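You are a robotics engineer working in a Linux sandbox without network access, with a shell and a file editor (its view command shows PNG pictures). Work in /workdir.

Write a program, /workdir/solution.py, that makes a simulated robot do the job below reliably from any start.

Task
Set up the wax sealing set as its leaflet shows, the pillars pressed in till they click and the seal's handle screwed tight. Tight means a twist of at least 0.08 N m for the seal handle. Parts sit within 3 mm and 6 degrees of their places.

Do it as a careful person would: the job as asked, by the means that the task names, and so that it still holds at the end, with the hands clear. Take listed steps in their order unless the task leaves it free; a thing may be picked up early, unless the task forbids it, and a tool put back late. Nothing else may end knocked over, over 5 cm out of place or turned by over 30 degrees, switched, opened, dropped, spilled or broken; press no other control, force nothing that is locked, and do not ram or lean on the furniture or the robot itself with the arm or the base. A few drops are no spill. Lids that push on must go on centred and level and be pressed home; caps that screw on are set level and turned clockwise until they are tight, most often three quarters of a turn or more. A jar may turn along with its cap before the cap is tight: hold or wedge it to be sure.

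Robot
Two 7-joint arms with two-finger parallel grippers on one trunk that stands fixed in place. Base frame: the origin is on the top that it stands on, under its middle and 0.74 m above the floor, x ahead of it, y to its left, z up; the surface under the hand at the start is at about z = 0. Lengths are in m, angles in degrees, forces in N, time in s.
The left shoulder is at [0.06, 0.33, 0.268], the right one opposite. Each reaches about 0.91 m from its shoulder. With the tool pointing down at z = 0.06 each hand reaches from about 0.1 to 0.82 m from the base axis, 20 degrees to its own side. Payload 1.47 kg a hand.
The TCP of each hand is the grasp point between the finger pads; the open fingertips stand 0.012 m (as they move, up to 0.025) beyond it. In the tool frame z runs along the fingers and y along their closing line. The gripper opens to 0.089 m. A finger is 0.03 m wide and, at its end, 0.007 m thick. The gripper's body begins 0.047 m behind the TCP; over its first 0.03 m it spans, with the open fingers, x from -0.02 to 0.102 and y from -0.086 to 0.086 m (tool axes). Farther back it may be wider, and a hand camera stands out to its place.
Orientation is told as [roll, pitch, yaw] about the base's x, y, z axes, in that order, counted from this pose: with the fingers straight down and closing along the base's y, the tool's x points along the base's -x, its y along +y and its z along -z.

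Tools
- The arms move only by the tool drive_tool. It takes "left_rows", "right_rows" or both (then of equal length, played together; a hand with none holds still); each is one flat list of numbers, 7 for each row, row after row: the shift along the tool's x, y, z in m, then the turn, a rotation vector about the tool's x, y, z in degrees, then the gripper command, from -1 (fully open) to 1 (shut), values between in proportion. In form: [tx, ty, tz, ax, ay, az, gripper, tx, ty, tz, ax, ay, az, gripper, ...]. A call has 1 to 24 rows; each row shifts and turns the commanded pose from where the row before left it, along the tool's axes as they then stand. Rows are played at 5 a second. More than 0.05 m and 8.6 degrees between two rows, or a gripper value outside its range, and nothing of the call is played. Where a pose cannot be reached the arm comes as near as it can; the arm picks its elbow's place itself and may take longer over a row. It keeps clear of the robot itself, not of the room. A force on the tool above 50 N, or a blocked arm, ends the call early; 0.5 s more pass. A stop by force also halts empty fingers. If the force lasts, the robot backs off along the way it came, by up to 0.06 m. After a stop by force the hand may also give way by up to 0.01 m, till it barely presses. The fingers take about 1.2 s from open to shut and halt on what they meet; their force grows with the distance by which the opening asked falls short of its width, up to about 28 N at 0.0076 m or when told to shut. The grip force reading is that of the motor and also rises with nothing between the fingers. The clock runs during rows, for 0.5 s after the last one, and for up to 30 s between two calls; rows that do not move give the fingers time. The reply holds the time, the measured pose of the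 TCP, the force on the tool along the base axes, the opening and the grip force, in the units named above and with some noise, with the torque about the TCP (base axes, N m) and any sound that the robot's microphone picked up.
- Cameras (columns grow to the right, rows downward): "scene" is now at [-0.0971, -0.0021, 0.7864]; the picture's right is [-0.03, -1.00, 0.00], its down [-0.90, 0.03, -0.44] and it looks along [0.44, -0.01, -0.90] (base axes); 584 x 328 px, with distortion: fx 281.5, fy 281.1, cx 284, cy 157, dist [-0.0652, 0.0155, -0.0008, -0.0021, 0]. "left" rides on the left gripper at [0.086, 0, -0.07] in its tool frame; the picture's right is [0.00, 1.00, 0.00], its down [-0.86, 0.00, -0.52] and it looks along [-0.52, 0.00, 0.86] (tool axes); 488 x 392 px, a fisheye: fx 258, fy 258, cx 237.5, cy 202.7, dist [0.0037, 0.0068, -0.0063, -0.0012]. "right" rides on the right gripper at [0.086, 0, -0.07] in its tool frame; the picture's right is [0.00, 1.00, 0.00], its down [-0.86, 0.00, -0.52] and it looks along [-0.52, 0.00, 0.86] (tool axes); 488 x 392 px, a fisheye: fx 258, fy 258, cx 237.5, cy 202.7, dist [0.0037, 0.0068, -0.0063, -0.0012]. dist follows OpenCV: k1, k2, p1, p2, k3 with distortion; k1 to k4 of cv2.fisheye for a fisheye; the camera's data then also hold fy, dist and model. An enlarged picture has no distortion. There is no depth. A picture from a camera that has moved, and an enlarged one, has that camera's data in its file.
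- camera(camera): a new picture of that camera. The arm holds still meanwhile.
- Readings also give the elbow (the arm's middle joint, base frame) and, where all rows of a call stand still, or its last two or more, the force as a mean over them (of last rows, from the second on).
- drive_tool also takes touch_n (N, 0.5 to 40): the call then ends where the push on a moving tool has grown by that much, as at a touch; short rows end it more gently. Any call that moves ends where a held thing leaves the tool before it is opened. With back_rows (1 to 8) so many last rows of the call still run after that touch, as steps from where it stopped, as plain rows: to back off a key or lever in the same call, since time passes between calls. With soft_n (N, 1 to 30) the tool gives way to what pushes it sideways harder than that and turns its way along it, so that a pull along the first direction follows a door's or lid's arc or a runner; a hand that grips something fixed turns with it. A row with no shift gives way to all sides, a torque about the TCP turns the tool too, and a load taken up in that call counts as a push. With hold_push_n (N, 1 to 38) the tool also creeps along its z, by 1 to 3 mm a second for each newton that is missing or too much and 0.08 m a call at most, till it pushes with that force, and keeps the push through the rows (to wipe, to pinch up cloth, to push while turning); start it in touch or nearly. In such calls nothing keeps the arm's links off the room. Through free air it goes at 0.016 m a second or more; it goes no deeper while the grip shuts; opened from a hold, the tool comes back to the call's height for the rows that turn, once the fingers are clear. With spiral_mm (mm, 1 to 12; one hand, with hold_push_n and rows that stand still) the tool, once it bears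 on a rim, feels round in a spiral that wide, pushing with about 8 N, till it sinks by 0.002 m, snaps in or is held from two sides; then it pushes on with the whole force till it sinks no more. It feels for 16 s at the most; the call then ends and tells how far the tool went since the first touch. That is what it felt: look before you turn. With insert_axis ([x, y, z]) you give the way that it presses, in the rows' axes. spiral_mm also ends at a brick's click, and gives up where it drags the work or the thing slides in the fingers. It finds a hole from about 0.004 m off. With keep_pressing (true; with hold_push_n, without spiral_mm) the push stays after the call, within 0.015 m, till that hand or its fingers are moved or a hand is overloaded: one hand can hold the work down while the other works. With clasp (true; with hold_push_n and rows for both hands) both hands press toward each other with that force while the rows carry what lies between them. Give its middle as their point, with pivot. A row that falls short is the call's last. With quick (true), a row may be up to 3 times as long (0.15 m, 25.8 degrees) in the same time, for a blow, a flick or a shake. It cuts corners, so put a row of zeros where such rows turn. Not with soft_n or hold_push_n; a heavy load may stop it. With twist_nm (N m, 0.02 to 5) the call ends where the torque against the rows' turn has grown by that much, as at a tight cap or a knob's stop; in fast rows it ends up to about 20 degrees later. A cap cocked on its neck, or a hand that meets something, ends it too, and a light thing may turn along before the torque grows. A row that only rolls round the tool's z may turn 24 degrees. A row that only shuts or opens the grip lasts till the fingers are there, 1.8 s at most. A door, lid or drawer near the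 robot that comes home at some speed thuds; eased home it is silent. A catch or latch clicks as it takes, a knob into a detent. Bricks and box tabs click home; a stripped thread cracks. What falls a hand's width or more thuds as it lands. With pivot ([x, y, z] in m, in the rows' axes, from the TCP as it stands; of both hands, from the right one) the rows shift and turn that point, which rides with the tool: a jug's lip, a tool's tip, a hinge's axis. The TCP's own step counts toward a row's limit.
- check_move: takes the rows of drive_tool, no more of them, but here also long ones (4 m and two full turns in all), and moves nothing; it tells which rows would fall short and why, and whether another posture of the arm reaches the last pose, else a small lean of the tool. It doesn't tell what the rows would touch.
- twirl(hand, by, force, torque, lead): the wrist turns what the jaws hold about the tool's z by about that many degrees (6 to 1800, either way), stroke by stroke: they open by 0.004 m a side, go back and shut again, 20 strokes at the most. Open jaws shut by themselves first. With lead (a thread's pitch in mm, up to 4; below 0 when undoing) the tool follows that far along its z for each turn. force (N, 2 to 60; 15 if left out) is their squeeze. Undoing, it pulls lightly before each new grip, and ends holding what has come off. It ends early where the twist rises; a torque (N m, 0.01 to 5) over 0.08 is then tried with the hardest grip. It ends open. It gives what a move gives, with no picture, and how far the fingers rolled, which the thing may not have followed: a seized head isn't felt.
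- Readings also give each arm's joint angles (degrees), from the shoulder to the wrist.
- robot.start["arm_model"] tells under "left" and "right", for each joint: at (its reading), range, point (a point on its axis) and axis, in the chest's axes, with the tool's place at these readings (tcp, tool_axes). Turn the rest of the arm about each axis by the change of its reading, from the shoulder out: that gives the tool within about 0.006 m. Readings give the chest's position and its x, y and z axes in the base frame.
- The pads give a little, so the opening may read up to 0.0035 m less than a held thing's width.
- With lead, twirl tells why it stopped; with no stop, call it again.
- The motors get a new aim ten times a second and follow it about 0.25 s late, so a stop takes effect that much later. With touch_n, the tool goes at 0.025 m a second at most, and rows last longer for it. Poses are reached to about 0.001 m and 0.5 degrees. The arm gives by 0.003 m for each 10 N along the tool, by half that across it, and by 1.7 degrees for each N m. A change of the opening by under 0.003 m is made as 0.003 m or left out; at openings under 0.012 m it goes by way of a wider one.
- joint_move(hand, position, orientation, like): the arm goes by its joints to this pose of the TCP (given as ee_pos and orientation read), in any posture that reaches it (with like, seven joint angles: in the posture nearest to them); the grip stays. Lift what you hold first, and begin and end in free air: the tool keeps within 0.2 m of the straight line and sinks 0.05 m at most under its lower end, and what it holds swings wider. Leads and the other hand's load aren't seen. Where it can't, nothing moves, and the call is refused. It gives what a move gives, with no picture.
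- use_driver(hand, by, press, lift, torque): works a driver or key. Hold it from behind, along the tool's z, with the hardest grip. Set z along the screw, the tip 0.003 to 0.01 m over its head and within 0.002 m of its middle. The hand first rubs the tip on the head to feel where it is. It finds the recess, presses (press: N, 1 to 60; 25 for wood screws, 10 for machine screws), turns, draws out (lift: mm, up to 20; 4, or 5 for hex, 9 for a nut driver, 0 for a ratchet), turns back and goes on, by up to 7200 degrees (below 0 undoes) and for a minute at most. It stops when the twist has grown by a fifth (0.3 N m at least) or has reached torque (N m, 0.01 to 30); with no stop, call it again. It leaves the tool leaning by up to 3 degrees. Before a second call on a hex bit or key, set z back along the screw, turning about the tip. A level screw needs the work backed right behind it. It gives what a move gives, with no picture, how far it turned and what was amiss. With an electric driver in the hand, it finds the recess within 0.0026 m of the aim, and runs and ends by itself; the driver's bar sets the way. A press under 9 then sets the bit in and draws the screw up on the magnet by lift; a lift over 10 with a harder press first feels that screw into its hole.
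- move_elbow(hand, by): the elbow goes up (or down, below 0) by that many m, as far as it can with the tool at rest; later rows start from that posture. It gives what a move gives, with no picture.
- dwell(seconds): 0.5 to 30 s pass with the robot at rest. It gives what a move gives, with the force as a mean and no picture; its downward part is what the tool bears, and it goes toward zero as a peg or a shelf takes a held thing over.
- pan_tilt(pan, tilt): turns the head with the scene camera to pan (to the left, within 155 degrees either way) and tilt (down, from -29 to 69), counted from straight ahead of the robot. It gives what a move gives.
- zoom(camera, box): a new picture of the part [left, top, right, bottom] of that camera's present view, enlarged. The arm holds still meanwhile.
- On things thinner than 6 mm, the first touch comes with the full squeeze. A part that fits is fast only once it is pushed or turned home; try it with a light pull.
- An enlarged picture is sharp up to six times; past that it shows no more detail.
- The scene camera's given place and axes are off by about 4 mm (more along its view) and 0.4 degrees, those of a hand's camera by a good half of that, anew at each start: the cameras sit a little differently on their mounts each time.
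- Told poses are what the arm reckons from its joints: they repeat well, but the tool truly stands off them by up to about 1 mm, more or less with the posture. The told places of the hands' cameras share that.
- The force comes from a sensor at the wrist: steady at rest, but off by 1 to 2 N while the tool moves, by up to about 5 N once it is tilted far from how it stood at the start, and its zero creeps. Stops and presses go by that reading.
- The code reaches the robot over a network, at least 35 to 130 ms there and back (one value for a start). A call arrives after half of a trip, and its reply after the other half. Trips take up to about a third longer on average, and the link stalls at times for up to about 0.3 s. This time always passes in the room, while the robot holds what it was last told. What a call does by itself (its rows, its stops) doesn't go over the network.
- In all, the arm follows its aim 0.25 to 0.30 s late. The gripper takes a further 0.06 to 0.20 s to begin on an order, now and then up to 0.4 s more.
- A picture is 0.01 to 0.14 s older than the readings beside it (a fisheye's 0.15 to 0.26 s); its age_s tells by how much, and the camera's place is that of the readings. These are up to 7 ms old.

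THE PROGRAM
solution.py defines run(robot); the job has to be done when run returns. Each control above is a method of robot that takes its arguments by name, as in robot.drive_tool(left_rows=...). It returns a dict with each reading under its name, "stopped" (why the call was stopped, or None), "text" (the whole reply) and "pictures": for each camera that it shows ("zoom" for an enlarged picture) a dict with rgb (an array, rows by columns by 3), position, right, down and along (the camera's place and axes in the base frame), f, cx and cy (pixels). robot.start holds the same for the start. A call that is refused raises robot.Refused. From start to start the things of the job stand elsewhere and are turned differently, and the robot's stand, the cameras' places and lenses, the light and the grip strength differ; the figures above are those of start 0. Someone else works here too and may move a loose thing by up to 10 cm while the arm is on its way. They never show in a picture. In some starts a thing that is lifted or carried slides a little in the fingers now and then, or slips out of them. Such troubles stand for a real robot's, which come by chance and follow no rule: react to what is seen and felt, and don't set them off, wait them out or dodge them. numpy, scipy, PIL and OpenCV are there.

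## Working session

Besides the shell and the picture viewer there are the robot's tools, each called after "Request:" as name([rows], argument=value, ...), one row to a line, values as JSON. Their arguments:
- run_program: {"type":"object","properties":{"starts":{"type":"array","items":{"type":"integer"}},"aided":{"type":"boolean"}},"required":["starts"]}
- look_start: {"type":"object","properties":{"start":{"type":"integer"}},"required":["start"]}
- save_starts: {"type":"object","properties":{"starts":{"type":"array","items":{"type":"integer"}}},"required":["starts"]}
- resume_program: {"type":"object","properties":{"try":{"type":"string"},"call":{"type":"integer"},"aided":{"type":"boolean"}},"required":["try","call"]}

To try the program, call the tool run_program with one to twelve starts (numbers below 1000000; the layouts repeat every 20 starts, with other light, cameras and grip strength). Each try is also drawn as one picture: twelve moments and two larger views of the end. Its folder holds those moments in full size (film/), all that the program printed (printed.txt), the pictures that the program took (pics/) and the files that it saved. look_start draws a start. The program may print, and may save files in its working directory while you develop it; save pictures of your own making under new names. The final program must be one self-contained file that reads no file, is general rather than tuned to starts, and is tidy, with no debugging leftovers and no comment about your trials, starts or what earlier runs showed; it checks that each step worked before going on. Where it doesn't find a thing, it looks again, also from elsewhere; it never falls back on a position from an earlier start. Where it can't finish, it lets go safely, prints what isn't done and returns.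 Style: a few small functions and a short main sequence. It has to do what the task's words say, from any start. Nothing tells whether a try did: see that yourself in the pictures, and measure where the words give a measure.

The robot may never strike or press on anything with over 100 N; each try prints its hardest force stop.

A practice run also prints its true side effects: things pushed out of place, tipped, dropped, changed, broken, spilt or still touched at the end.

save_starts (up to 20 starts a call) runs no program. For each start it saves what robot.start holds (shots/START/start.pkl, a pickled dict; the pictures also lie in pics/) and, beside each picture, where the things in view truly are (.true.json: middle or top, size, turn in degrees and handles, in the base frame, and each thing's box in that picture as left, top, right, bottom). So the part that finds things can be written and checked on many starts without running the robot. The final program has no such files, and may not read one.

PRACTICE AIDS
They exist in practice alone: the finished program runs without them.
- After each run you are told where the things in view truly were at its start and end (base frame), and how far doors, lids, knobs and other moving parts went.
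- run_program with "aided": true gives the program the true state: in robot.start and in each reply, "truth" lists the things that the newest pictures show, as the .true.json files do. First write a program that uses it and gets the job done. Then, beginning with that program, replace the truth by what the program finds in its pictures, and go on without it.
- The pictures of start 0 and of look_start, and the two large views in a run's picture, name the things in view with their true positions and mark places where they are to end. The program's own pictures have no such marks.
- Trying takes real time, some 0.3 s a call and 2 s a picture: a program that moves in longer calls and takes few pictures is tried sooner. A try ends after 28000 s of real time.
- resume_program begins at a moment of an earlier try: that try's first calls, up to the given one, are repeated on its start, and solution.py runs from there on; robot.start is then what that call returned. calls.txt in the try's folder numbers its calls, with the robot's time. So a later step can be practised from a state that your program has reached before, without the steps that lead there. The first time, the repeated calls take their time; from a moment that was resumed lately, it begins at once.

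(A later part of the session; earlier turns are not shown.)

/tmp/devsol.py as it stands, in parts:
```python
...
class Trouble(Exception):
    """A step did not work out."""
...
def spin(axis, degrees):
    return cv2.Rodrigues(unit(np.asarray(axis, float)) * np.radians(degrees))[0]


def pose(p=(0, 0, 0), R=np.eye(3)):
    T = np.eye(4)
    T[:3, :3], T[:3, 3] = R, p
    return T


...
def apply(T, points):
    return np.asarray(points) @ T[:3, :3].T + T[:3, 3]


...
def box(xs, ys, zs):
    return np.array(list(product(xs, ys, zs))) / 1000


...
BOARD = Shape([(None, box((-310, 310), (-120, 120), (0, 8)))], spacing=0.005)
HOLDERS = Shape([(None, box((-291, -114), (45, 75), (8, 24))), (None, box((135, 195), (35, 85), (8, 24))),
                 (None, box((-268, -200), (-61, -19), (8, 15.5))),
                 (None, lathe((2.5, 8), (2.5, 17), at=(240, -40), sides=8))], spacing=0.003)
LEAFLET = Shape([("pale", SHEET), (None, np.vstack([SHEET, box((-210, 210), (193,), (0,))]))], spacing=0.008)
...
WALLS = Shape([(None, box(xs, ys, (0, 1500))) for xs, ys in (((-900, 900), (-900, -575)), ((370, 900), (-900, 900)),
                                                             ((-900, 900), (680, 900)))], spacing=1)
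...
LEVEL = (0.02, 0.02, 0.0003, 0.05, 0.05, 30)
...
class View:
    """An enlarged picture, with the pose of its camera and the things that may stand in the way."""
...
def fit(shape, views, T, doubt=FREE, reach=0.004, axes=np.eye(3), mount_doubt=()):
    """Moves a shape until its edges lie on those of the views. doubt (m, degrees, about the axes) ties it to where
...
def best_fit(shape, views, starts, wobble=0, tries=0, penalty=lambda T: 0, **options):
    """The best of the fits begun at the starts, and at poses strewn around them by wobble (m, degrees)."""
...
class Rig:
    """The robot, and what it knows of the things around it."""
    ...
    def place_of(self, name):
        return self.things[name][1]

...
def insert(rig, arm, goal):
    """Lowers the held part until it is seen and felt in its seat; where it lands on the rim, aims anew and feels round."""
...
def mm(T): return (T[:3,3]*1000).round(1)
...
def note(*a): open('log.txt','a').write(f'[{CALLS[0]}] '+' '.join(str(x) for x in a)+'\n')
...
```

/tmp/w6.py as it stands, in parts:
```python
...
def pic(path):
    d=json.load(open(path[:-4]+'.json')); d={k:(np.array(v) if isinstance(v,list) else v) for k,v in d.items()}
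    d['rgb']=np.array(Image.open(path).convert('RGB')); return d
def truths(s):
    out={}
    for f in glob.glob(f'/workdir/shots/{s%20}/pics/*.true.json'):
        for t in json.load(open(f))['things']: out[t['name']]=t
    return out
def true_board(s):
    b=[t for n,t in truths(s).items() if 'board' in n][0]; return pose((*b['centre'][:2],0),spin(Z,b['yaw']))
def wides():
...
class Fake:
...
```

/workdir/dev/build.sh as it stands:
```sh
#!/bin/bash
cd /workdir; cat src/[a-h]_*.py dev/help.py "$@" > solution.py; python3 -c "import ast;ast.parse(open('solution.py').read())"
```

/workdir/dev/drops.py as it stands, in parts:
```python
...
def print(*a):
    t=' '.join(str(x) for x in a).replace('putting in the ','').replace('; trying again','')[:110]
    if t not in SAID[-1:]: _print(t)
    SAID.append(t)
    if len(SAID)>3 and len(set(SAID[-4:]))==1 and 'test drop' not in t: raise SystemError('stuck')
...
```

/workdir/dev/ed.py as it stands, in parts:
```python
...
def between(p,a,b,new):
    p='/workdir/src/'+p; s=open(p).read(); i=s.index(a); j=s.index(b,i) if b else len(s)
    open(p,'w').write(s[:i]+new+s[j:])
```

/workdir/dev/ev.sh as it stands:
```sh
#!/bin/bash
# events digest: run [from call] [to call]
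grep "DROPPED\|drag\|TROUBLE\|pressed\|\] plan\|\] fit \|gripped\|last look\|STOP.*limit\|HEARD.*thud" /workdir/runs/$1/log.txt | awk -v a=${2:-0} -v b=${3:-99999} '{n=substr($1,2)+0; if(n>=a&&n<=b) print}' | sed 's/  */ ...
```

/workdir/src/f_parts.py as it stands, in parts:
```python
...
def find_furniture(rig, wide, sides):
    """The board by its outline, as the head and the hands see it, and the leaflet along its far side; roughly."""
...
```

```bash
cat /tmp/bash_jobs.1000/30f90507698e/stdout /tmp/bash_jobs.1000/30f90507698e/stderr; cmp /workdir/solution.py /tmp/final_055.py
```

```text
0 | 1.14 head 9 hands 2 yaw 0.8 leaf 13 14s | 1.09 head 9 hands 1 yaw 0.6 leaf 13 14s
1 | 1.12 head 7 hands 0 yaw 0.3 leaf 12 14s | 1.11 head 8 hands 0 yaw 0.3 leaf 12 14s
2 | 1.19 head 8 hands 4 yaw 0.1 leaf 15 13s | 1.19 head 8 hands 4 yaw 0.1 leaf 15 13s
3 | 1.20 head 2 hands 2 yaw 0.1 leaf 12 14s | 1.17 head 2 hands 2 yaw 0.1 leaf 9 14s
4 | 1.22 head 3 hands 1 yaw 0.2 leaf 8 14s | 1.19 head 3 hands 1 yaw 0.2 leaf 8 14s
5 | 1.07 head 10 hands 0 yaw 0.4 leaf 17 14s | 1.01 head 10 hands 0 yaw 0.4 leaf 17 13s
6 | 1.12 head 1 hands 3 yaw 0.2 leaf 8 14s | 1.09 head 1 hands 3 yaw 0.2 leaf 8 13s
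7 | 1.09 head 3 hands 2 yaw 0.2 leaf 11 13s | 1.08 head 3 hands 2 yaw 0.2 leaf 11 13s
8 | 1.31 head 8 hands 1 yaw 0.3 leaf 2 13s | 1.29 head 8 hands 1 yaw 0.3 leaf 2 13s
9 | 0.92 head 10 hands 5 yaw 0.2 leaf 6 14s | 0.93 head 10 hands 5 yaw 0.2 leaf 6 14s
10 | 1.14 head 5 hands 1 yaw 1.3 leaf 11 13s | 1.15 head 5 hands 1 yaw 1.3 leaf 11 13s
11 | 1.15 head 10 hands 2 yaw 0.1 leaf 11 14s | 1.12 head 10 hands 2 yaw 0.1 leaf 11 13s
12 | 1.03 head 9 hands 4 yaw 0.4 leaf 11 13s | 1.03 head 8 hands 4 yaw 0.6 leaf 11 14s
13 | 1.05 head 3 hands 4 yaw 0.1 leaf 6 13s | 1.06 head 3 hands 4 yaw 0.1 leaf 6 13s
14 | 1.06 head 6 hands 4 yaw 0.2 leaf 6 14s | 1.04 head 6 hands 4 yaw 0.2 leaf 5 16s
15 | 1.20 head 9 hands 2 yaw 0.9 leaf 4 14s | 1.16 head 8 hands 2 yaw 0.9 leaf 4 13s
16 | 1.10 head 9 hands 6 yaw 0.3 leaf 16 14s | 1.08 head 9 hands 6 yaw 0.3 leaf 16 14s
17 | 1.02 head 9 hands 1 yaw 0.1 leaf 2 13s | 0.98 head 9 hands 1 yaw 0.1 leaf 2 13s
19 | 1.08 head 3 hands 1 yaw 0.3 leaf 6 13s | 1.10 head 3 hands 1 yaw 0.3 leaf 6 14s
20 | 1.16 head 4 hands 2 yaw 0.8 leaf 9 13s | 1.12 head 4 hands 2 yaw 0.8 leaf 8 13s
21 | 1.03 head 9 hands 4 yaw 0.5 leaf 12 12s | 0.99 head 9 hands 4 yaw 0.5 leaf 12 12s
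22 | 1.25 head 8 hands 1 yaw 0.4 leaf 15 12s | 1.21 head 8 hands 1 yaw 0.4 leaf 15 12s
23 | 1.13 head 7 hands 2 yaw 0.3 leaf 12 13s | 1.13 head 7 hands 2 yaw 0.3 leaf 12 13s
24 | 1.14 head 4 hands 3 yaw 0.2 leaf 7 12s | 1.11 head 4 hands 3 yaw 0.2 leaf 7 12s
25 | 1.00 head 7 hands 3 yaw 0.2 leaf 12 11s | 0.98 head 7 hands 3 yaw 0.2 leaf 12 11s
26 | 1.18 head 14 hands 1 yaw 1.3 leaf 18 12s | 1.20 head 14 hands 1 yaw 1.3 leaf 18 11s
27 | 1.15 head 3 hands 3 yaw 0.2 leaf 12 11s | 1.14 head 3 hands 3 yaw 0.2 leaf 12 11s
28 | 1.17 head 9 hands 2 yaw 0.2 leaf 14 10s | 1.18 head 9 hands 2 yaw 0.2 leaf 14 11s
29 | 1.12 head 9 hands 4 yaw 0.4 leaf 31 11s | 1.10 head 10 hands 4 yaw 0.4 leaf 31 11s
30 | 1.19 head 3 hands 2 yaw 0.7 leaf 7 11s | 1.15 head 3 hands 2 yaw 0.7 leaf 7 11s
31 | 1.14 head 2 hands 5 yaw 0.0 leaf 18 11s | 1.16 head 2 hands 5 yaw 0.0 leaf 18 12s
32 | 1.03 head 3 hands 4 yaw 0.5 leaf 13 11s | 1.01 head 3 hands 4 yaw 0.5 leaf 13 11s
33 | 1.06 head 2 hands 1 yaw 0.3 leaf 5 12s | 1.06 head 2 hands 1 yaw 0.3 leaf 5 11s
34 | 1.11 head 12 hands 3 yaw 0.1 leaf 23 11s | 1.10 head 11 hands 2 yaw 0.1 leaf 23 11s
35 | 1.18 head 11 hands 7 yaw 0.6 leaf 19 11s | 1.17 head 11 hands 7 yaw 0.6 leaf 19 9s
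36 | 1.06 head 2 hands 4 yaw 0.6 leaf 6 10s | 1.04 head 2 hands 4 yaw 0.6 leaf 6 9s
37 | 1.08 head 9 hands 2 yaw 0.1 leaf 5 9s | 1.08 head 9 hands 2 yaw 0.1 leaf 5 11s
38 | 1.20 head 1 hands 2 yaw 0.1 leaf 11 9s | 1.18 head 1 hands 2 yaw 0.1 leaf 10 11s
39 | 1.05 head 6 hands 5 yaw 0.7 leaf 19 11s | 1.03 head 6 hands 5 yaw 0.7 leaf 19 11s
40 | 1.19 head 6 hands 4 yaw 0.3 leaf 13 11s | 1.18 head 6 hands 4 yaw 0.3 leaf 14 11s
41 | 1.05 head 15 hands 3 yaw 0.3 leaf 10 11s | 1.05 head 16 hands 3 yaw 0.3 leaf 10 12s
42 | 1.22 head 11 hands 9 yaw 0.1 leaf 21 10s | 1.24 head 11 hands 9 yaw 0.1 leaf 21 11s
43 | 1.18 head 5 hands 4 yaw 0.5 leaf 15 12s | 1.15 head 5 hands 4 yaw 0.5 leaf 15 12s
44 | 1.18 head 14 hands 5 yaw 0.2 leaf 33 11s | 1.16 head 14 hands 5 yaw 0.2 leaf 33 12s
45 | 0.96 head 4 hands 0 yaw 0.2 leaf 16 12s | 0.94 head 4 hands 0 yaw 0.2 leaf 16 12s
46 | 1.21 head 5 hands 2 yaw 0.7 leaf 7 12s | 1.21 head 5 hands 2 yaw 0.7 leaf 7 11s
47 | 1.15 head 6 hands 2 yaw 0.3 leaf 3 11s | 1.12 head 6 hands 2 yaw 0.3 leaf 3 11s
48 | 1.28 head 14 hands 1 yaw 0.1 leaf 22 11s | 1.30 head 14 hands 1 yaw 0.1 leaf 22 11s
49 | 1.01 head 4 hands 4 yaw 0.1 leaf 9 11s | 1.00 head 4 hands 4 yaw 0.1 leaf 9 12s
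50 | 1.25 head 4 hands 3 yaw 0.5 leaf 4 11s | 1.25 head 3 hands 3 yaw 0.5 leaf 4 11s
51 | 1.16 head 4 hands 1 yaw 1.1 leaf 17 11s | 1.13 head 4 hands 1 yaw 1.1 leaf 17 12s
52 | 0.98 head 5 hands 2 yaw 0.4 leaf 3 12s | 0.95 head 8 hands 2 yaw 0.4 leaf 3 11s
53 | 0.96 head 7 hands 4 yaw 0.5 leaf 12 11s | 0.96 head 8 hands 4 yaw 0.5 leaf 12 10s
54 | 1.13 head 14 hands 2 yaw 1.1 leaf 28 11s | 1.14 head 14 hands 2 yaw 1.1 leaf 28 11s
55 | 1.19 head 5 hands 1 yaw 0.5 leaf 14 9s | 1.17 head 5 hands 1 yaw 0.5 leaf 14 8s
56 | 1.12 head 6 hands 1 yaw 0.1 leaf 10 10s | 1.11 head 6 hands 1 yaw 0.1 leaf 10 9s
57 | 1.19 head 18 hands 1 yaw 0.3 leaf 38 8s | 1.15 head 17 hands 1 yaw 0.3 leaf 27 8s
58 | 1.17 head 10 hands 1 yaw 0.1 leaf 26 8s | 1.14 head 10 hands 1 yaw 0.1 leaf 26 8s
59 | 1.01 head 2 hands 1 yaw 0.4 leaf 9 8s | 0.99 head 2 hands 1 yaw 0.4 leaf 9 8s
60 | 1.11 head 4 hands 4 yaw 0.6 leaf 4 8s | 1.05 head 4 hands 1 yaw 0.6 leaf 4 8s
61 | 1.15 head 13 hands 3 yaw 0.2 leaf 26 9s | 1.10 head 13 hands 3 yaw 0.2 leaf 26 8s
62 | 1.27 head 7 hands 1 yaw 0.4 leaf 10 8s | 1.22 head 7 hands 1 yaw 0.4 leaf 10 9s
63 | 1.13 head 18 hands 5 yaw 0.2 leaf 39 8s | 1.13 head 18 hands 5 yaw 0.2 leaf 39 9s
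64 | 1.17 head 6 hands 4 yaw 0.2 leaf 7 9s | 1.17 head 6 hands 4 yaw 0.2 leaf 7 9s
65 | 0.95 head 5 hands 5 yaw 0.2 leaf 17 10s | 0.94 head 5 hands 5 yaw 0.2 leaf 16 12s
66 | 1.00 head 4 hands 2 yaw 0.2 leaf 104 8s | 0.99 head 4 hands 3 yaw 0.4 leaf 104 11s
67 | 1.01 head 15 hands 6 yaw 0.2 leaf 30 11s | 1.01 head 13 hands 1 yaw 0.2 leaf 31 11s
68 | 1.19 head 13 hands 4 yaw 0.2 leaf 18 11s | 1.16 head 13 hands 4 yaw 0.2 leaf 19 11s
69 | 1.13 head 7 hands 4 yaw 0.2 leaf 14 8s | 1.12 head 7 hands 4 yaw 0.2 leaf 14 8s
70 | 1.21 head 8 hands 1 yaw 0.8 leaf 16 11s | 1.21 head 7 hands 1 yaw 0.8 leaf 16 8s
71 | 1.12 head 8 hands 0 yaw 0.9 leaf 26 10s | 1.10 head 8 hands 0 yaw 0.9 leaf 26 12s
72 | 1.12 head 3 hands 4 yaw 0.1 leaf 8 8s | 1.14 head 3 hands 4 yaw 0.2 leaf 8 10s
73 | 1.13 head 7 hands 1 yaw 0.0 leaf 8 11s | 1.12 head 7 hands 1 yaw 0.0 leaf 9 11s
74 | 0.94 head 13 hands 4 yaw 0.1 leaf 16 11s | 0.92 head 13 hands 4 yaw 0.1 leaf 16 11s
75 | 1.08 head 8 hands 4 yaw 0.6 leaf 8 11s | 1.05 head 8 hands 4 yaw 0.6 leaf 8 11s
76 | 1.12 head 8 hands 0 yaw 0.8 leaf 8 11s | 1.08 head 9 hands 0 yaw 0.8 leaf 8 11s
77 | 1.10 head 5 hands 2 yaw 0.1 leaf 6 11s | 1.10 head 5 hands 2 yaw 0.1 leaf 6 10s
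78 | 1.23 head 6 hands 0 yaw 0.2 leaf 20 11s | 1.21 head 6 hands 0 yaw 0.2 leaf 113 11s
79 | 1.00 head 6 hands 3 yaw 0.9 leaf 7 11s | 0.98 head 3 hands 3 yaw 0.9 leaf 7 11s
81 | 1.12 head 8 hands 2 yaw 0.5 leaf 19 11s | 1.10 head 8 hands 2 yaw 0.5 leaf 19 11s
83 | 1.09 head 6 hands 2 yaw 0.1 leaf 7 11s | 1.08 head 6 hands 2 yaw 0.1 leaf 7 11s
```

```bash
cd /workdir && python3 - <<'E'
import sys; sys.path.insert(0,'dev')
from ed import *
between('f_parts.py','def find_furniture','def balance','''def find_furniture(rig, wide, sides):
    """The board by its outline, and the leaflet by its own along the board's far side; roughly."""
    def outlined(shape, starts):
        def unseen(T):
            return -np.mean([fit(shape, [view], T, LEVEL, 0.014)[1] for view in sides])
        T = best_fit(shape, [wide], starts, penalty=unseen, doubt=LEVEL, reach=0.025)[0]
        return best_fit(shape, [wide], [T], np.array([0.012, 0.012, 0, 0, 0, 2]), 30, unseen, doubt=LEVEL, reach=0.02)

    board, score = outlined(BOARD, [pose(at, spin(Z, -90)) for at in box(range(150, 451, 30), range(-300, 301, 30), (0,))])
    note('board', round(score, 2), mm(board))
    if score < 0.65:
        raise Trouble("the board is not in sight")
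    leaflet = outlined(LEAFLET, [board @ pose(at) for at in box(range(-250, 251, 25), range(110, 270, 25), (0,))])[0]
    rig.things.update(board=(BOARD, board), holders=(HOLDERS, board), leaflet=(LEAFLET, leaflet),
                      walls=(WALLS, pose(board[:3, 3])))


''')
E
cat src/[a-h]_*.py dev/help.py > /tmp/devsol.py && cat > /tmp/w10.py <<'E'
import sys,time; sys.path.insert(0,'/tmp')
from w6 import *
W=wides(); part=int(sys.argv[1])
def glare(p):
    g=270/np.median(p['rgb'][:,:,1]); return dict(p,rgb=np.clip(p['rgb']*g,0,255).astype('uint8'))
def err(T,l): return f"{1000*np.hypot(*(apply(T,(0,0.1,0))[:2]-l['centre'][:2])):.0f}"
for s,f in [(s,f) for s,f in W.items() if s>=56][part::2]:
    ps=[pic(z) for z in sorted(glob.glob(os.path.dirname(f)+'/*_zoom.png'))[:5]]
    g=Rig(Fake(s)); B=true_board(s); l=[t for n,t in truths(s).items() if 'leaflet' in n][0]; line_=f'{s}'
    for on in (0,1):
        vs=[View(p,np.eye(4),np.ones(3),[]) for p in (glare(ps[0]) if on else ps[0],ps[3],ps[4])]
        try:
            find_furniture(g,vs[0],vs[1:]); b=g.place_of('board')
            old=best_fit(LEAFLET,vs[:1],[b@pose(at) for at in box(range(-250,251,25),range(110,270,25),(0,))],doubt=LEVEL,reach=0.02)[0] if on else g.place_of('leaflet')
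            line_+=f" | board {1000*np.hypot(*(b-B)[:2,3]):.0f} leaf {err(g.place_of('leaflet'),l)} (head only {err(old,l)})"
        except Trouble as e: line_+=f' | {e}'
    print(line_,flush=True)
E
(OMP_NUM_THREADS=1 timeout 560 python3 /tmp/w10.py 0 > /tmp/o0.txt 2>&1 & OMP_NUM_THREADS=1 timeout 560 python3 /tmp/w10.py 1 > /tmp/o1.txt 2>&1; wait); cat /tmp/o0.txt /tmp/o1.txt | sort -n
```

```text
56 | board 6 leaf 9 (head only 9) | board 6 leaf 9 (head only 102)
57 | board 17 leaf 27 (head only 27) | board 17 leaf 128 (head only 128)
58 | board 10 leaf 17 (head only 17) | board 10 leaf 17 (head only 117)
59 | board 2 leaf 9 (head only 9) | board 2 leaf 3 (head only 109)
60 | board 5 leaf 3 (head only 3) | board 4 leaf 3 (head only 100)
61 | board 12 leaf 26 (head only 26) | board 13 leaf 9 (head only 18)
62 | board 7 leaf 10 (head only 10) | board 7 leaf 10 (head only 105)
63 | board 18 leaf 39 (head only 39) | board 18 leaf 28 (head only 28)
64 | board 6 leaf 7 (head only 7) | board 6 leaf 6 (head only 7)
65 | board 5 leaf 15 (head only 15) | board 5 leaf 23 (head only 112)
66 | board 4 leaf 7 (head only 7) | board 4 leaf 6 (head only 104)
67 | board 15 leaf 30 (head only 30) | board 20 leaf 11 (head only 125)
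68 | board 13 leaf 18 (head only 18) | board 13 leaf 19 (head only 19)
69 | board 7 leaf 14 (head only 14) | board 8 leaf 4 (head only 4)
70 | board 8 leaf 16 (head only 16) | board 8 leaf 16 (head only 16)
71 | board 8 leaf 26 (head only 26) | board 8 leaf 8 (head only 17)
72 | board 3 leaf 8 (head only 8) | board 4 leaf 7 (head only 7)
73 | board 7 leaf 8 (head only 8) | board 7 leaf 5 (head only 97)
74 | board 13 leaf 16 (head only 16) | board 13 leaf 16 (head only 16)
75 | board 7 leaf 8 (head only 8) | board 8 leaf 8 (head only 8)
76 | board 8 leaf 8 (head only 8) | board 9 leaf 8 (head only 8)
77 | board 5 leaf 6 (head only 6) | board 5 leaf 5 (head only 105)
78 | board 6 leaf 19 (head only 19) | board 5 leaf 11 (head only 112)
79 | board 6 leaf 7 (head only 7) | board 3 leaf 7 (head only 105)
81 | board 8 leaf 12 (head only 12) | board 8 leaf 11 (head only 110)
83 | board 6 leaf 8 (head only 8) | board 6 leaf 8 (head only 8)
```

```bash
cd /workdir && dev/build.sh dev/none.py && (python3 dev/t10.py 0 1 2 3 4 5 6 7 8 9 > /tmp/t10_c0.txt 2>&1 & python3 dev/t10.py 10 11 12 13 14 15 16 17 18 19 > /tmp/t10_c1.txt 2>&1; wait); diff <(cat /tmp/t10_b?.txt | sed 's/([0-9]*s)//g') <(cat /tmp/t10_c?.txt| sed 's/([0-9]*s)//g'); grep -c . /tmp/t10_c?.txt; grep FAIL /tmp/t10_c?.txt
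cat > dev/wary.py <<'E'

Rig.wary=property(lambda self: True, lambda self,v: None)
E
dev/build.sh dev/wary.py
```

```text
1,2c1,2
< 0 sp:r4/7b5 di:l7/7b3 ha:l38/45b7>l0/0b10
< 1 sp:r8/7b10 di:r38/38b5>l0/0b3 ha:r46/53b3>l0/0b10
---
> 0 te:l0/0b5 sp:r4/7b5 di:l7/7b3 ha:l38/45b7>l0/0b10
> 1 te:l0/0b5 sp:r8/7b10 di:r38/38b5>l0/0b3 ha:r16/17b5>r30/52b7>l0/0b10
10c10
< 9 te:l26/38b7>l0/0b5 sp:r20/37b1.5g10p1 di:l23/23b3g5>r0/0b3 ha:r32/53b5>r0/0b10
---
> 9 te:l26/38b7>l0/0b5 sp:r20/37b1.5g10p1 di:l23/23b3g5>r0/0b3 ha:r15/15b7>r30/53b7>r0/0b10
12c12
< 11 sp:r10/10b10 di:r38/38b5>l0/0b3 ha:r38/45b7>l0/0b10
---
> 11 te:r0/0b5 sp:r10/10b10 di:r38/38b5>l0/0b3 ha:r38/45b7>l0/0b10
15c15
< 14 sp:r4/0b5 ha:r47/38b5g10>r0/0b10
---
> 14 te:l0/0b5 sp:r4/0b5 ha:r47/38b5g10>r0/0b10
/tmp/t10_c0.txt:10
/tmp/t10_c1.txt:10
```

Request:
run_program(starts=[76])

```text
start 76: the program ran to its end; ended at 2184 s after 730 calls; force stops 0; side effects: none; picture: runs/056_start76/film.png
truly, at the start (base frame, m): slate foot middle [0.263, 0.052, 0.018], turned -21.0 degrees; tea light middle [0.344, 0.375, 0.013], turned 124.0 degrees; stove plate middle [0.207, 0.287, 0.02], turned -90.0 degrees; melting spoon middle [0.304, -0.147, 0.023], turned -90.0 degrees; seal die middle [0.164, -0.246, 0.02], turned 152.0 degrees; brass pillar middle [0.307, 0.323, 0.046], turned -90.0 degrees; brass pillar middle [0.307, 0.278, 0.046], turned -90.0 degrees; brass pillar middle [0.306, 0.233, 0.046], turned -90.0 degrees; brass pillar middle [0.306, 0.188, 0.046], turned -90.0 degrees; seal handle middle [0.362, -0.197, 0.017], turned -22.0 degrees; sealing leaflet middle [0.508, 0.068, 0.133], turned -91.0 degrees; sealing project board middle [0.245, 0.053, 0.012], turned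 -90.0 degrees; painting cloth middle [0.261, 0.557, 0.02], its own corners [[0.243, 0.554, 0.001], [0.202, 0.476, 0.007], [0.306, 0.527, 0.001], [0.355, 0.663, 0.018]], 29% lying open
truly, at the end (base frame, m): slate foot middle [0.263, 0.052, 0.018], turned -21.0 degrees; tea light middle [0.232, 0.064, 0.031], turned -157.0 degrees; stove plate middle [0.231, 0.064, 0.08], turned -21.0 degrees; melting spoon middle [0.194, 0.078, 0.083], turned 159.0 degrees; seal die middle [0.245, -0.015, 0.018], turned -153.0 degrees; brass pillar middle [0.208, 0.093, 0.052], turned -96.0 degrees; brass pillar middle [0.268, 0.07, 0.052], turned -91.0 degrees; brass pillar middle [0.254, 0.035, 0.052], turned 79.0 degrees; brass pillar middle [0.195, 0.058, 0.052], turned -97.0 degrees; seal handle middle [0.362, -0.197, 0.017], turned -22.0 degrees; painting cloth middle [0.261, 0.557, 0.02], its own corners [[0.243, 0.554, 0.001], [0.202, 0.476, 0.007], [0.306, 0.527, 0.001], [0.355, 0.663, 0.018]], 29% lying open
putting in the die: the die is no longer where it was; trying again
putting in the die: the left hand was stopped: stopped in row 13 (left hand): the held thing left the tool; the commanded pose is now the measured one; trying again
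Gave up: putting in the die did not work out. Not done: die, handle.
```

```bash
cd /workdir && grep -n "CHECKPOINT die" runs/056_start76/log.txt; dev/ev.sh 056_start76 430 800 | cut -c1-200 | head -120
```

```text
137:[403] CHECKPOINT die 1066.5 cpu 171
[446] fit die [213.4 -52.8 8.5] 0.0 0.61
[446] plan left True [0. 0. 31.5] [0. 0. 180.] 0.024 0.018 [317.1 30.3 23.9]
[449] last look [-0.1 0.1 0.] 0.0 1.0
[449] TROUBLE die the die is no longer where it was
[461] fit slate foot [262.9 51.2 8.1] 0.0 0.71
[470] fit die [211.6 -51.3 5.7] 0.0 0.0
[485] fit die [166.9 -139.1 8.4] 0.0 0.65
[485] plan left True [0.5 -0. 31.8] [-11.8 0. 179.6] 0.024 0.018 [316.9 30.2 23.9]
[488] last look [-0.8 -0.1 -0.] 0.72 1.0
[491] gripped [0.167, -0.1394, 0.0388] w 0.024 F [0.2, 0.4, 0.4]
[494] HEARD ['heard: thud'] drive_tool
[494] TROUBLE die the left hand was stopped: stopped in row 13 (left hand): the held thing left the tool; the commanded pose is now the
[505] fit slate foot [262.8 51. 8.] 0.0 0.7
[515] fit die [248.2 -28.4 26.8] 137.7 0.69
[521] fit die [248. -28.4 26.9] 137.8 0.69
[521] drag left [245.5 -23.5 60.6] [-13. -7. 0.] 0.01719798473111443
[528] dragged 1648.3 z [0.2336, -0.0325, 0.0617] w 0.0 F [0.3, 0.4, 3.9]
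[534] fit die [248.1 -28.5 26.2] 138.6 0.79
[534] drag left [245.7 -23.7 60.6] [-13. -7. 0.] 0.01723895621399009
[540] dragged 1675.7 z [0.234, -0.0314, 0.0587] w 0.0 F [2.1, 1.6, 4.6]
[546] fit die [247.9 -28.5 26.7] 139.1 0.74
[546] drag left [245.3 -23.8 60.7] [-13. -7. 0.] 0.017262214618276414
[553] dragged 1704.0 z [0.2328, -0.033, 0.0609] w 0.0 F [0.3, 0.5, 3.9]
[559] fit die [248.1 -28.8 26.6] 138.8 0.75
[559] drag left [245.6 -24. 60.7] [-13. -7. 0.] 0.017282583559399052
[565] dragged 1731.0 z [0.2326, -0.0314, 0.0586] w 0.0 F [1.3, 1.2, 3.1]
[572] fit die [245.8 -27.8 25.5] 135.1 0.46
[577] fit die [248. -28.6 26.7] 138.2 0.7
[577] drag left [245.6 -23.7 60.6] [-13. -7. 0.] 0.017229636243911873
[583] dragged 1778.8 z [0.2323, -0.0314, 0.0532] w 0.0 F [0.1, 0.4, 0.0]
[589] fit die [248.4 -28.4 26.6] 139.5 0.75
[589] drag left [245.9 -23.7 60.7] [-13. -7. 0.] 0.017185491023193788
[595] dragged 1806.3 z [0.2333, -0.0322, 0.0614] w 0.0 F [0.5, 0.4, 3.5]
[601] fit die [248.4 -29.1 26.7] 138.5 0.75
[601] drag left [245.8 -22.8 60.6] [-25. 0. 0.] 0.01718315006539376
[608] dragged 1837.6 z [0.2201, -0.0223, 0.0589] w 0.0 F [0.2, 0.6, -0.1]
[615] fit die [248.4 -27.5 26.8] 138.5 0.76
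[621] fit die [248.4 -27.5 26.8] 138.3 0.68
[621] drag left [245.4 -22.7 60.6] [-22. -12. 0.] 0.01720673710065451
[628] dragged 1892.2 z [0.2234, -0.0358, 0.0615] w 0.0 F [0.3, 0.5, 2.8]
[636] fit die [248.9 -27.6 26.1] 138.5 0.72
[640] fit die [248.6 -27.4 26.7] 138.7 0.69
[640] drag left [245.4 -22.6 60.5] [-22. -12. 0.] 0.01707277485574936
[647] dragged 1948.1 z [0.2247, -0.0348, 0.0551] w 0.0 F [0.4, 0.5, 0.2]
[653] fit die [248.6 -27.5 26.5] 137.3 0.8
[659] fit die [248.6 -27.5 26.6] 137.3 0.74
[659] drag left [245.5 -22.6 60.7] [-22. -12. 0.] 0.017245604418154543
[666] dragged 1999.2 z [0.2226, -0.0366, 0.0613] w 0.0 F [0.0, 0.6, 3.1]
[672] fit die [248.1 -25.2 26.] 138.4 0.81
[679] fit die [248.2 -25.6 26.8] 137.7 0.71
[679] drag left [244.5 -20.8 60.4] [-22. -12. 0.] 0.017119102691290106
[687] dragged 2054.3 z [0.223, -0.034, 0.0604] w 0.0 F [0.2, 1.0, 3.8]
[693] fit die [248.2 -24.8 26.7] 139.0 0.75
[697] fit die [248.2 -24.9 26.7] 137.9 0.73
[697] drag left [244.2 -20.2 60.5] [-22. -12. 0.] 0.017180962042303276
[704] dragged 2099.7 z [0.2208, -0.0325, 0.0603] w 0.0 F [0.5, 0.4, 0.3]
[711] fit die [248.1 -22.7 26.3] 137.6 0.74
[716] fit die [247.9 -22.5 26.7] 138.1 0.72
[716] drag left [242.4 -18.3 60.6] [-22. -12. 0.] 0.017236323613798732
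[723] dragged 2152.7 z [0.2201, -0.0321, 0.0522] w 0.0 F [0.2, 0.5, 0.2]
```

View /workdir/runs/056_start76/film.png

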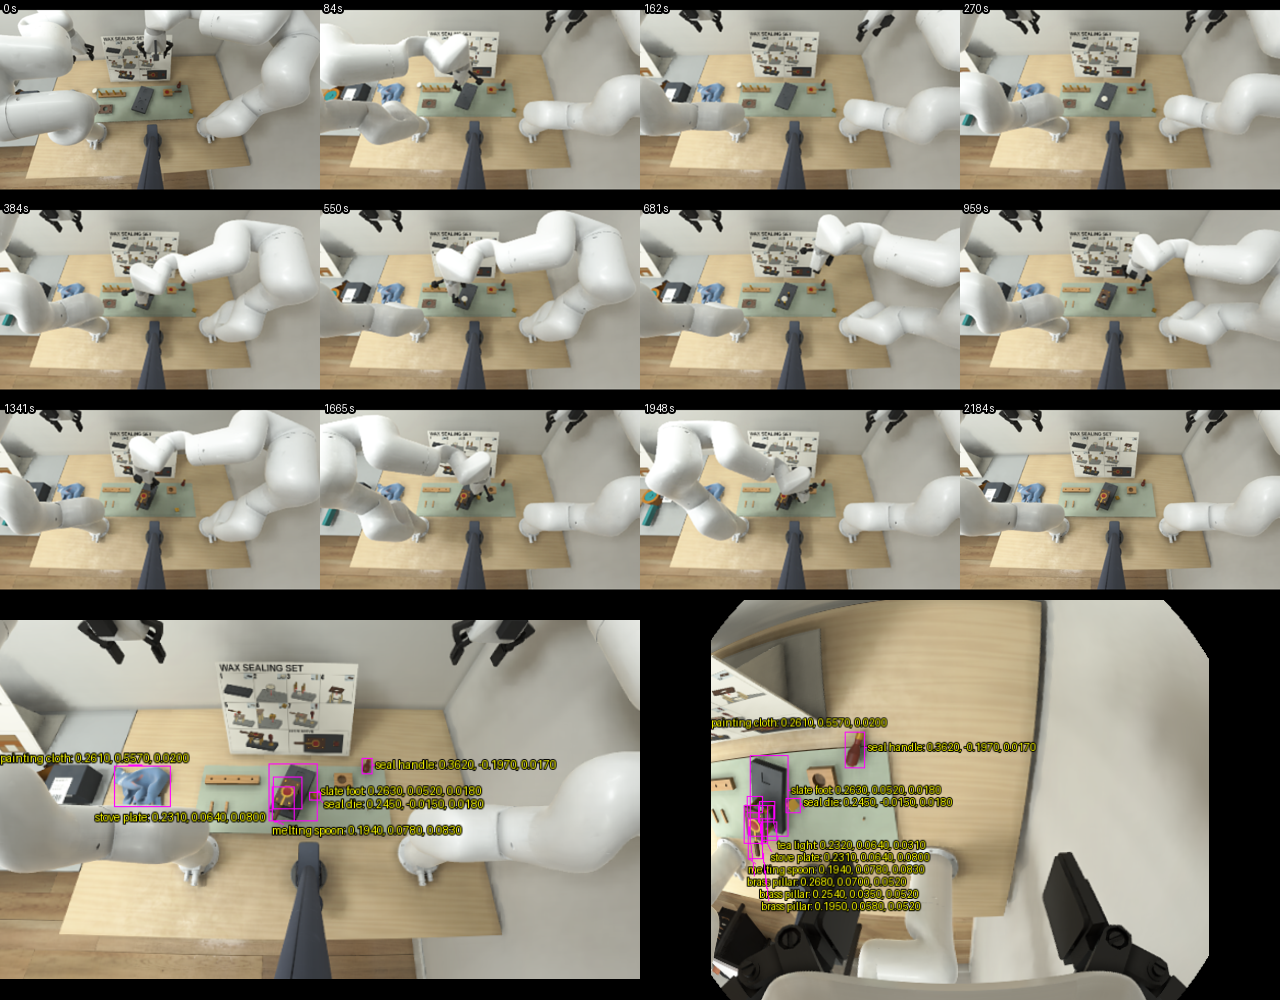

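```bash
cd /workdir; ls; wc -l src/*; cat dev/final.sh; ls runs | tail -20
```

```text
dev
pics
runs
shots
solution.py
src
start0
   85 src/a_geom.py
  172 src/b_arm.py
  133 src/c_shapes.py
  167 src/d_vision.py
  180 src/e_rig.py
  287 src/f_parts.py
  136 src/g_job.py
  288 src/h_main.py
 1448 total
#!/bin/bash
cd /workdir; cat src/[a-h]_*.py | grep -v -E '^\s*(note|say|checkpoint)\(' > ${1:-solution.py}
python3 - ${1:-solution.py} <<'P'
import ast,sys,re,builtins
s=open(sys.argv[1]).read(); t=ast.parse(s)
names=[n for n in ast.walk(t) if isinstance(n,ast.Name)]
stored={n.id for n in names if isinstance(n.ctx,ast.Store)}|{n.name for n in ast.walk(t) if isinstance(n,(ast.FunctionDef,ast.ClassDef))}|{a.arg for n in ast.walk(t) if isinstance(n,ast.arguments) for a in n.args+n.kwonlyargs+[x for x in (n.vararg,n.kwarg) if x]}|{(a.asname or a.name) for n in ast.walk(t) if isinstance(n,(ast.Import,ast.ImportFrom)) for a in n.names}|{n.name for n in ast.walk(t) if isinstance(n,ast.ExceptHandler) and n.name}
loaded={n.id for n in names if isinstance(n.ctx,ast.Load)}; attrs={n.attr for n in ast.walk(t) if isinstance(n,ast.Attribute) and isinstance(n.ctx,ast.Load)}
print('undefined',loaded-stored-set(dir(builtins))); print('unused',stored-loaded-attrs)
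print('unused attrs',{n.attr for n in ast.walk(t) if isinstance(n,ast.Attribute) and isinstance(n.ctx,ast.Store)}-attrs)
for f in ast.walk(t):
    if isinstance(f,ast.FunctionDef):
        st={n.id for n in ast.walk(f) if isinstance(n,ast.Name) and isinstance(n.ctx,ast.Store)}|{a.arg for a in f.args.args}; ld={n.id for n in ast.walk(f) if isinstance(n,ast.Name) and isinstance(n.ctx,ast.Load)}
        if st-ld-{'_','self'}: print(f.name,st-ld-{'_'})
print(len(s.splitlines()),'lines; longest',max(map(len,s.splitlines())),'over 125:',sum(len(l)>125 for l in s.splitlines()))
P
053_start64
053_start65
053_start66
053_start67
054_start61
054_start72
054_start73
054_start75
054_start77
055_start68
055_start69
055_start70
055_start71
055_start74
055_start76
055_start78
055_start79
055_start81
055_start83
056_start76
```

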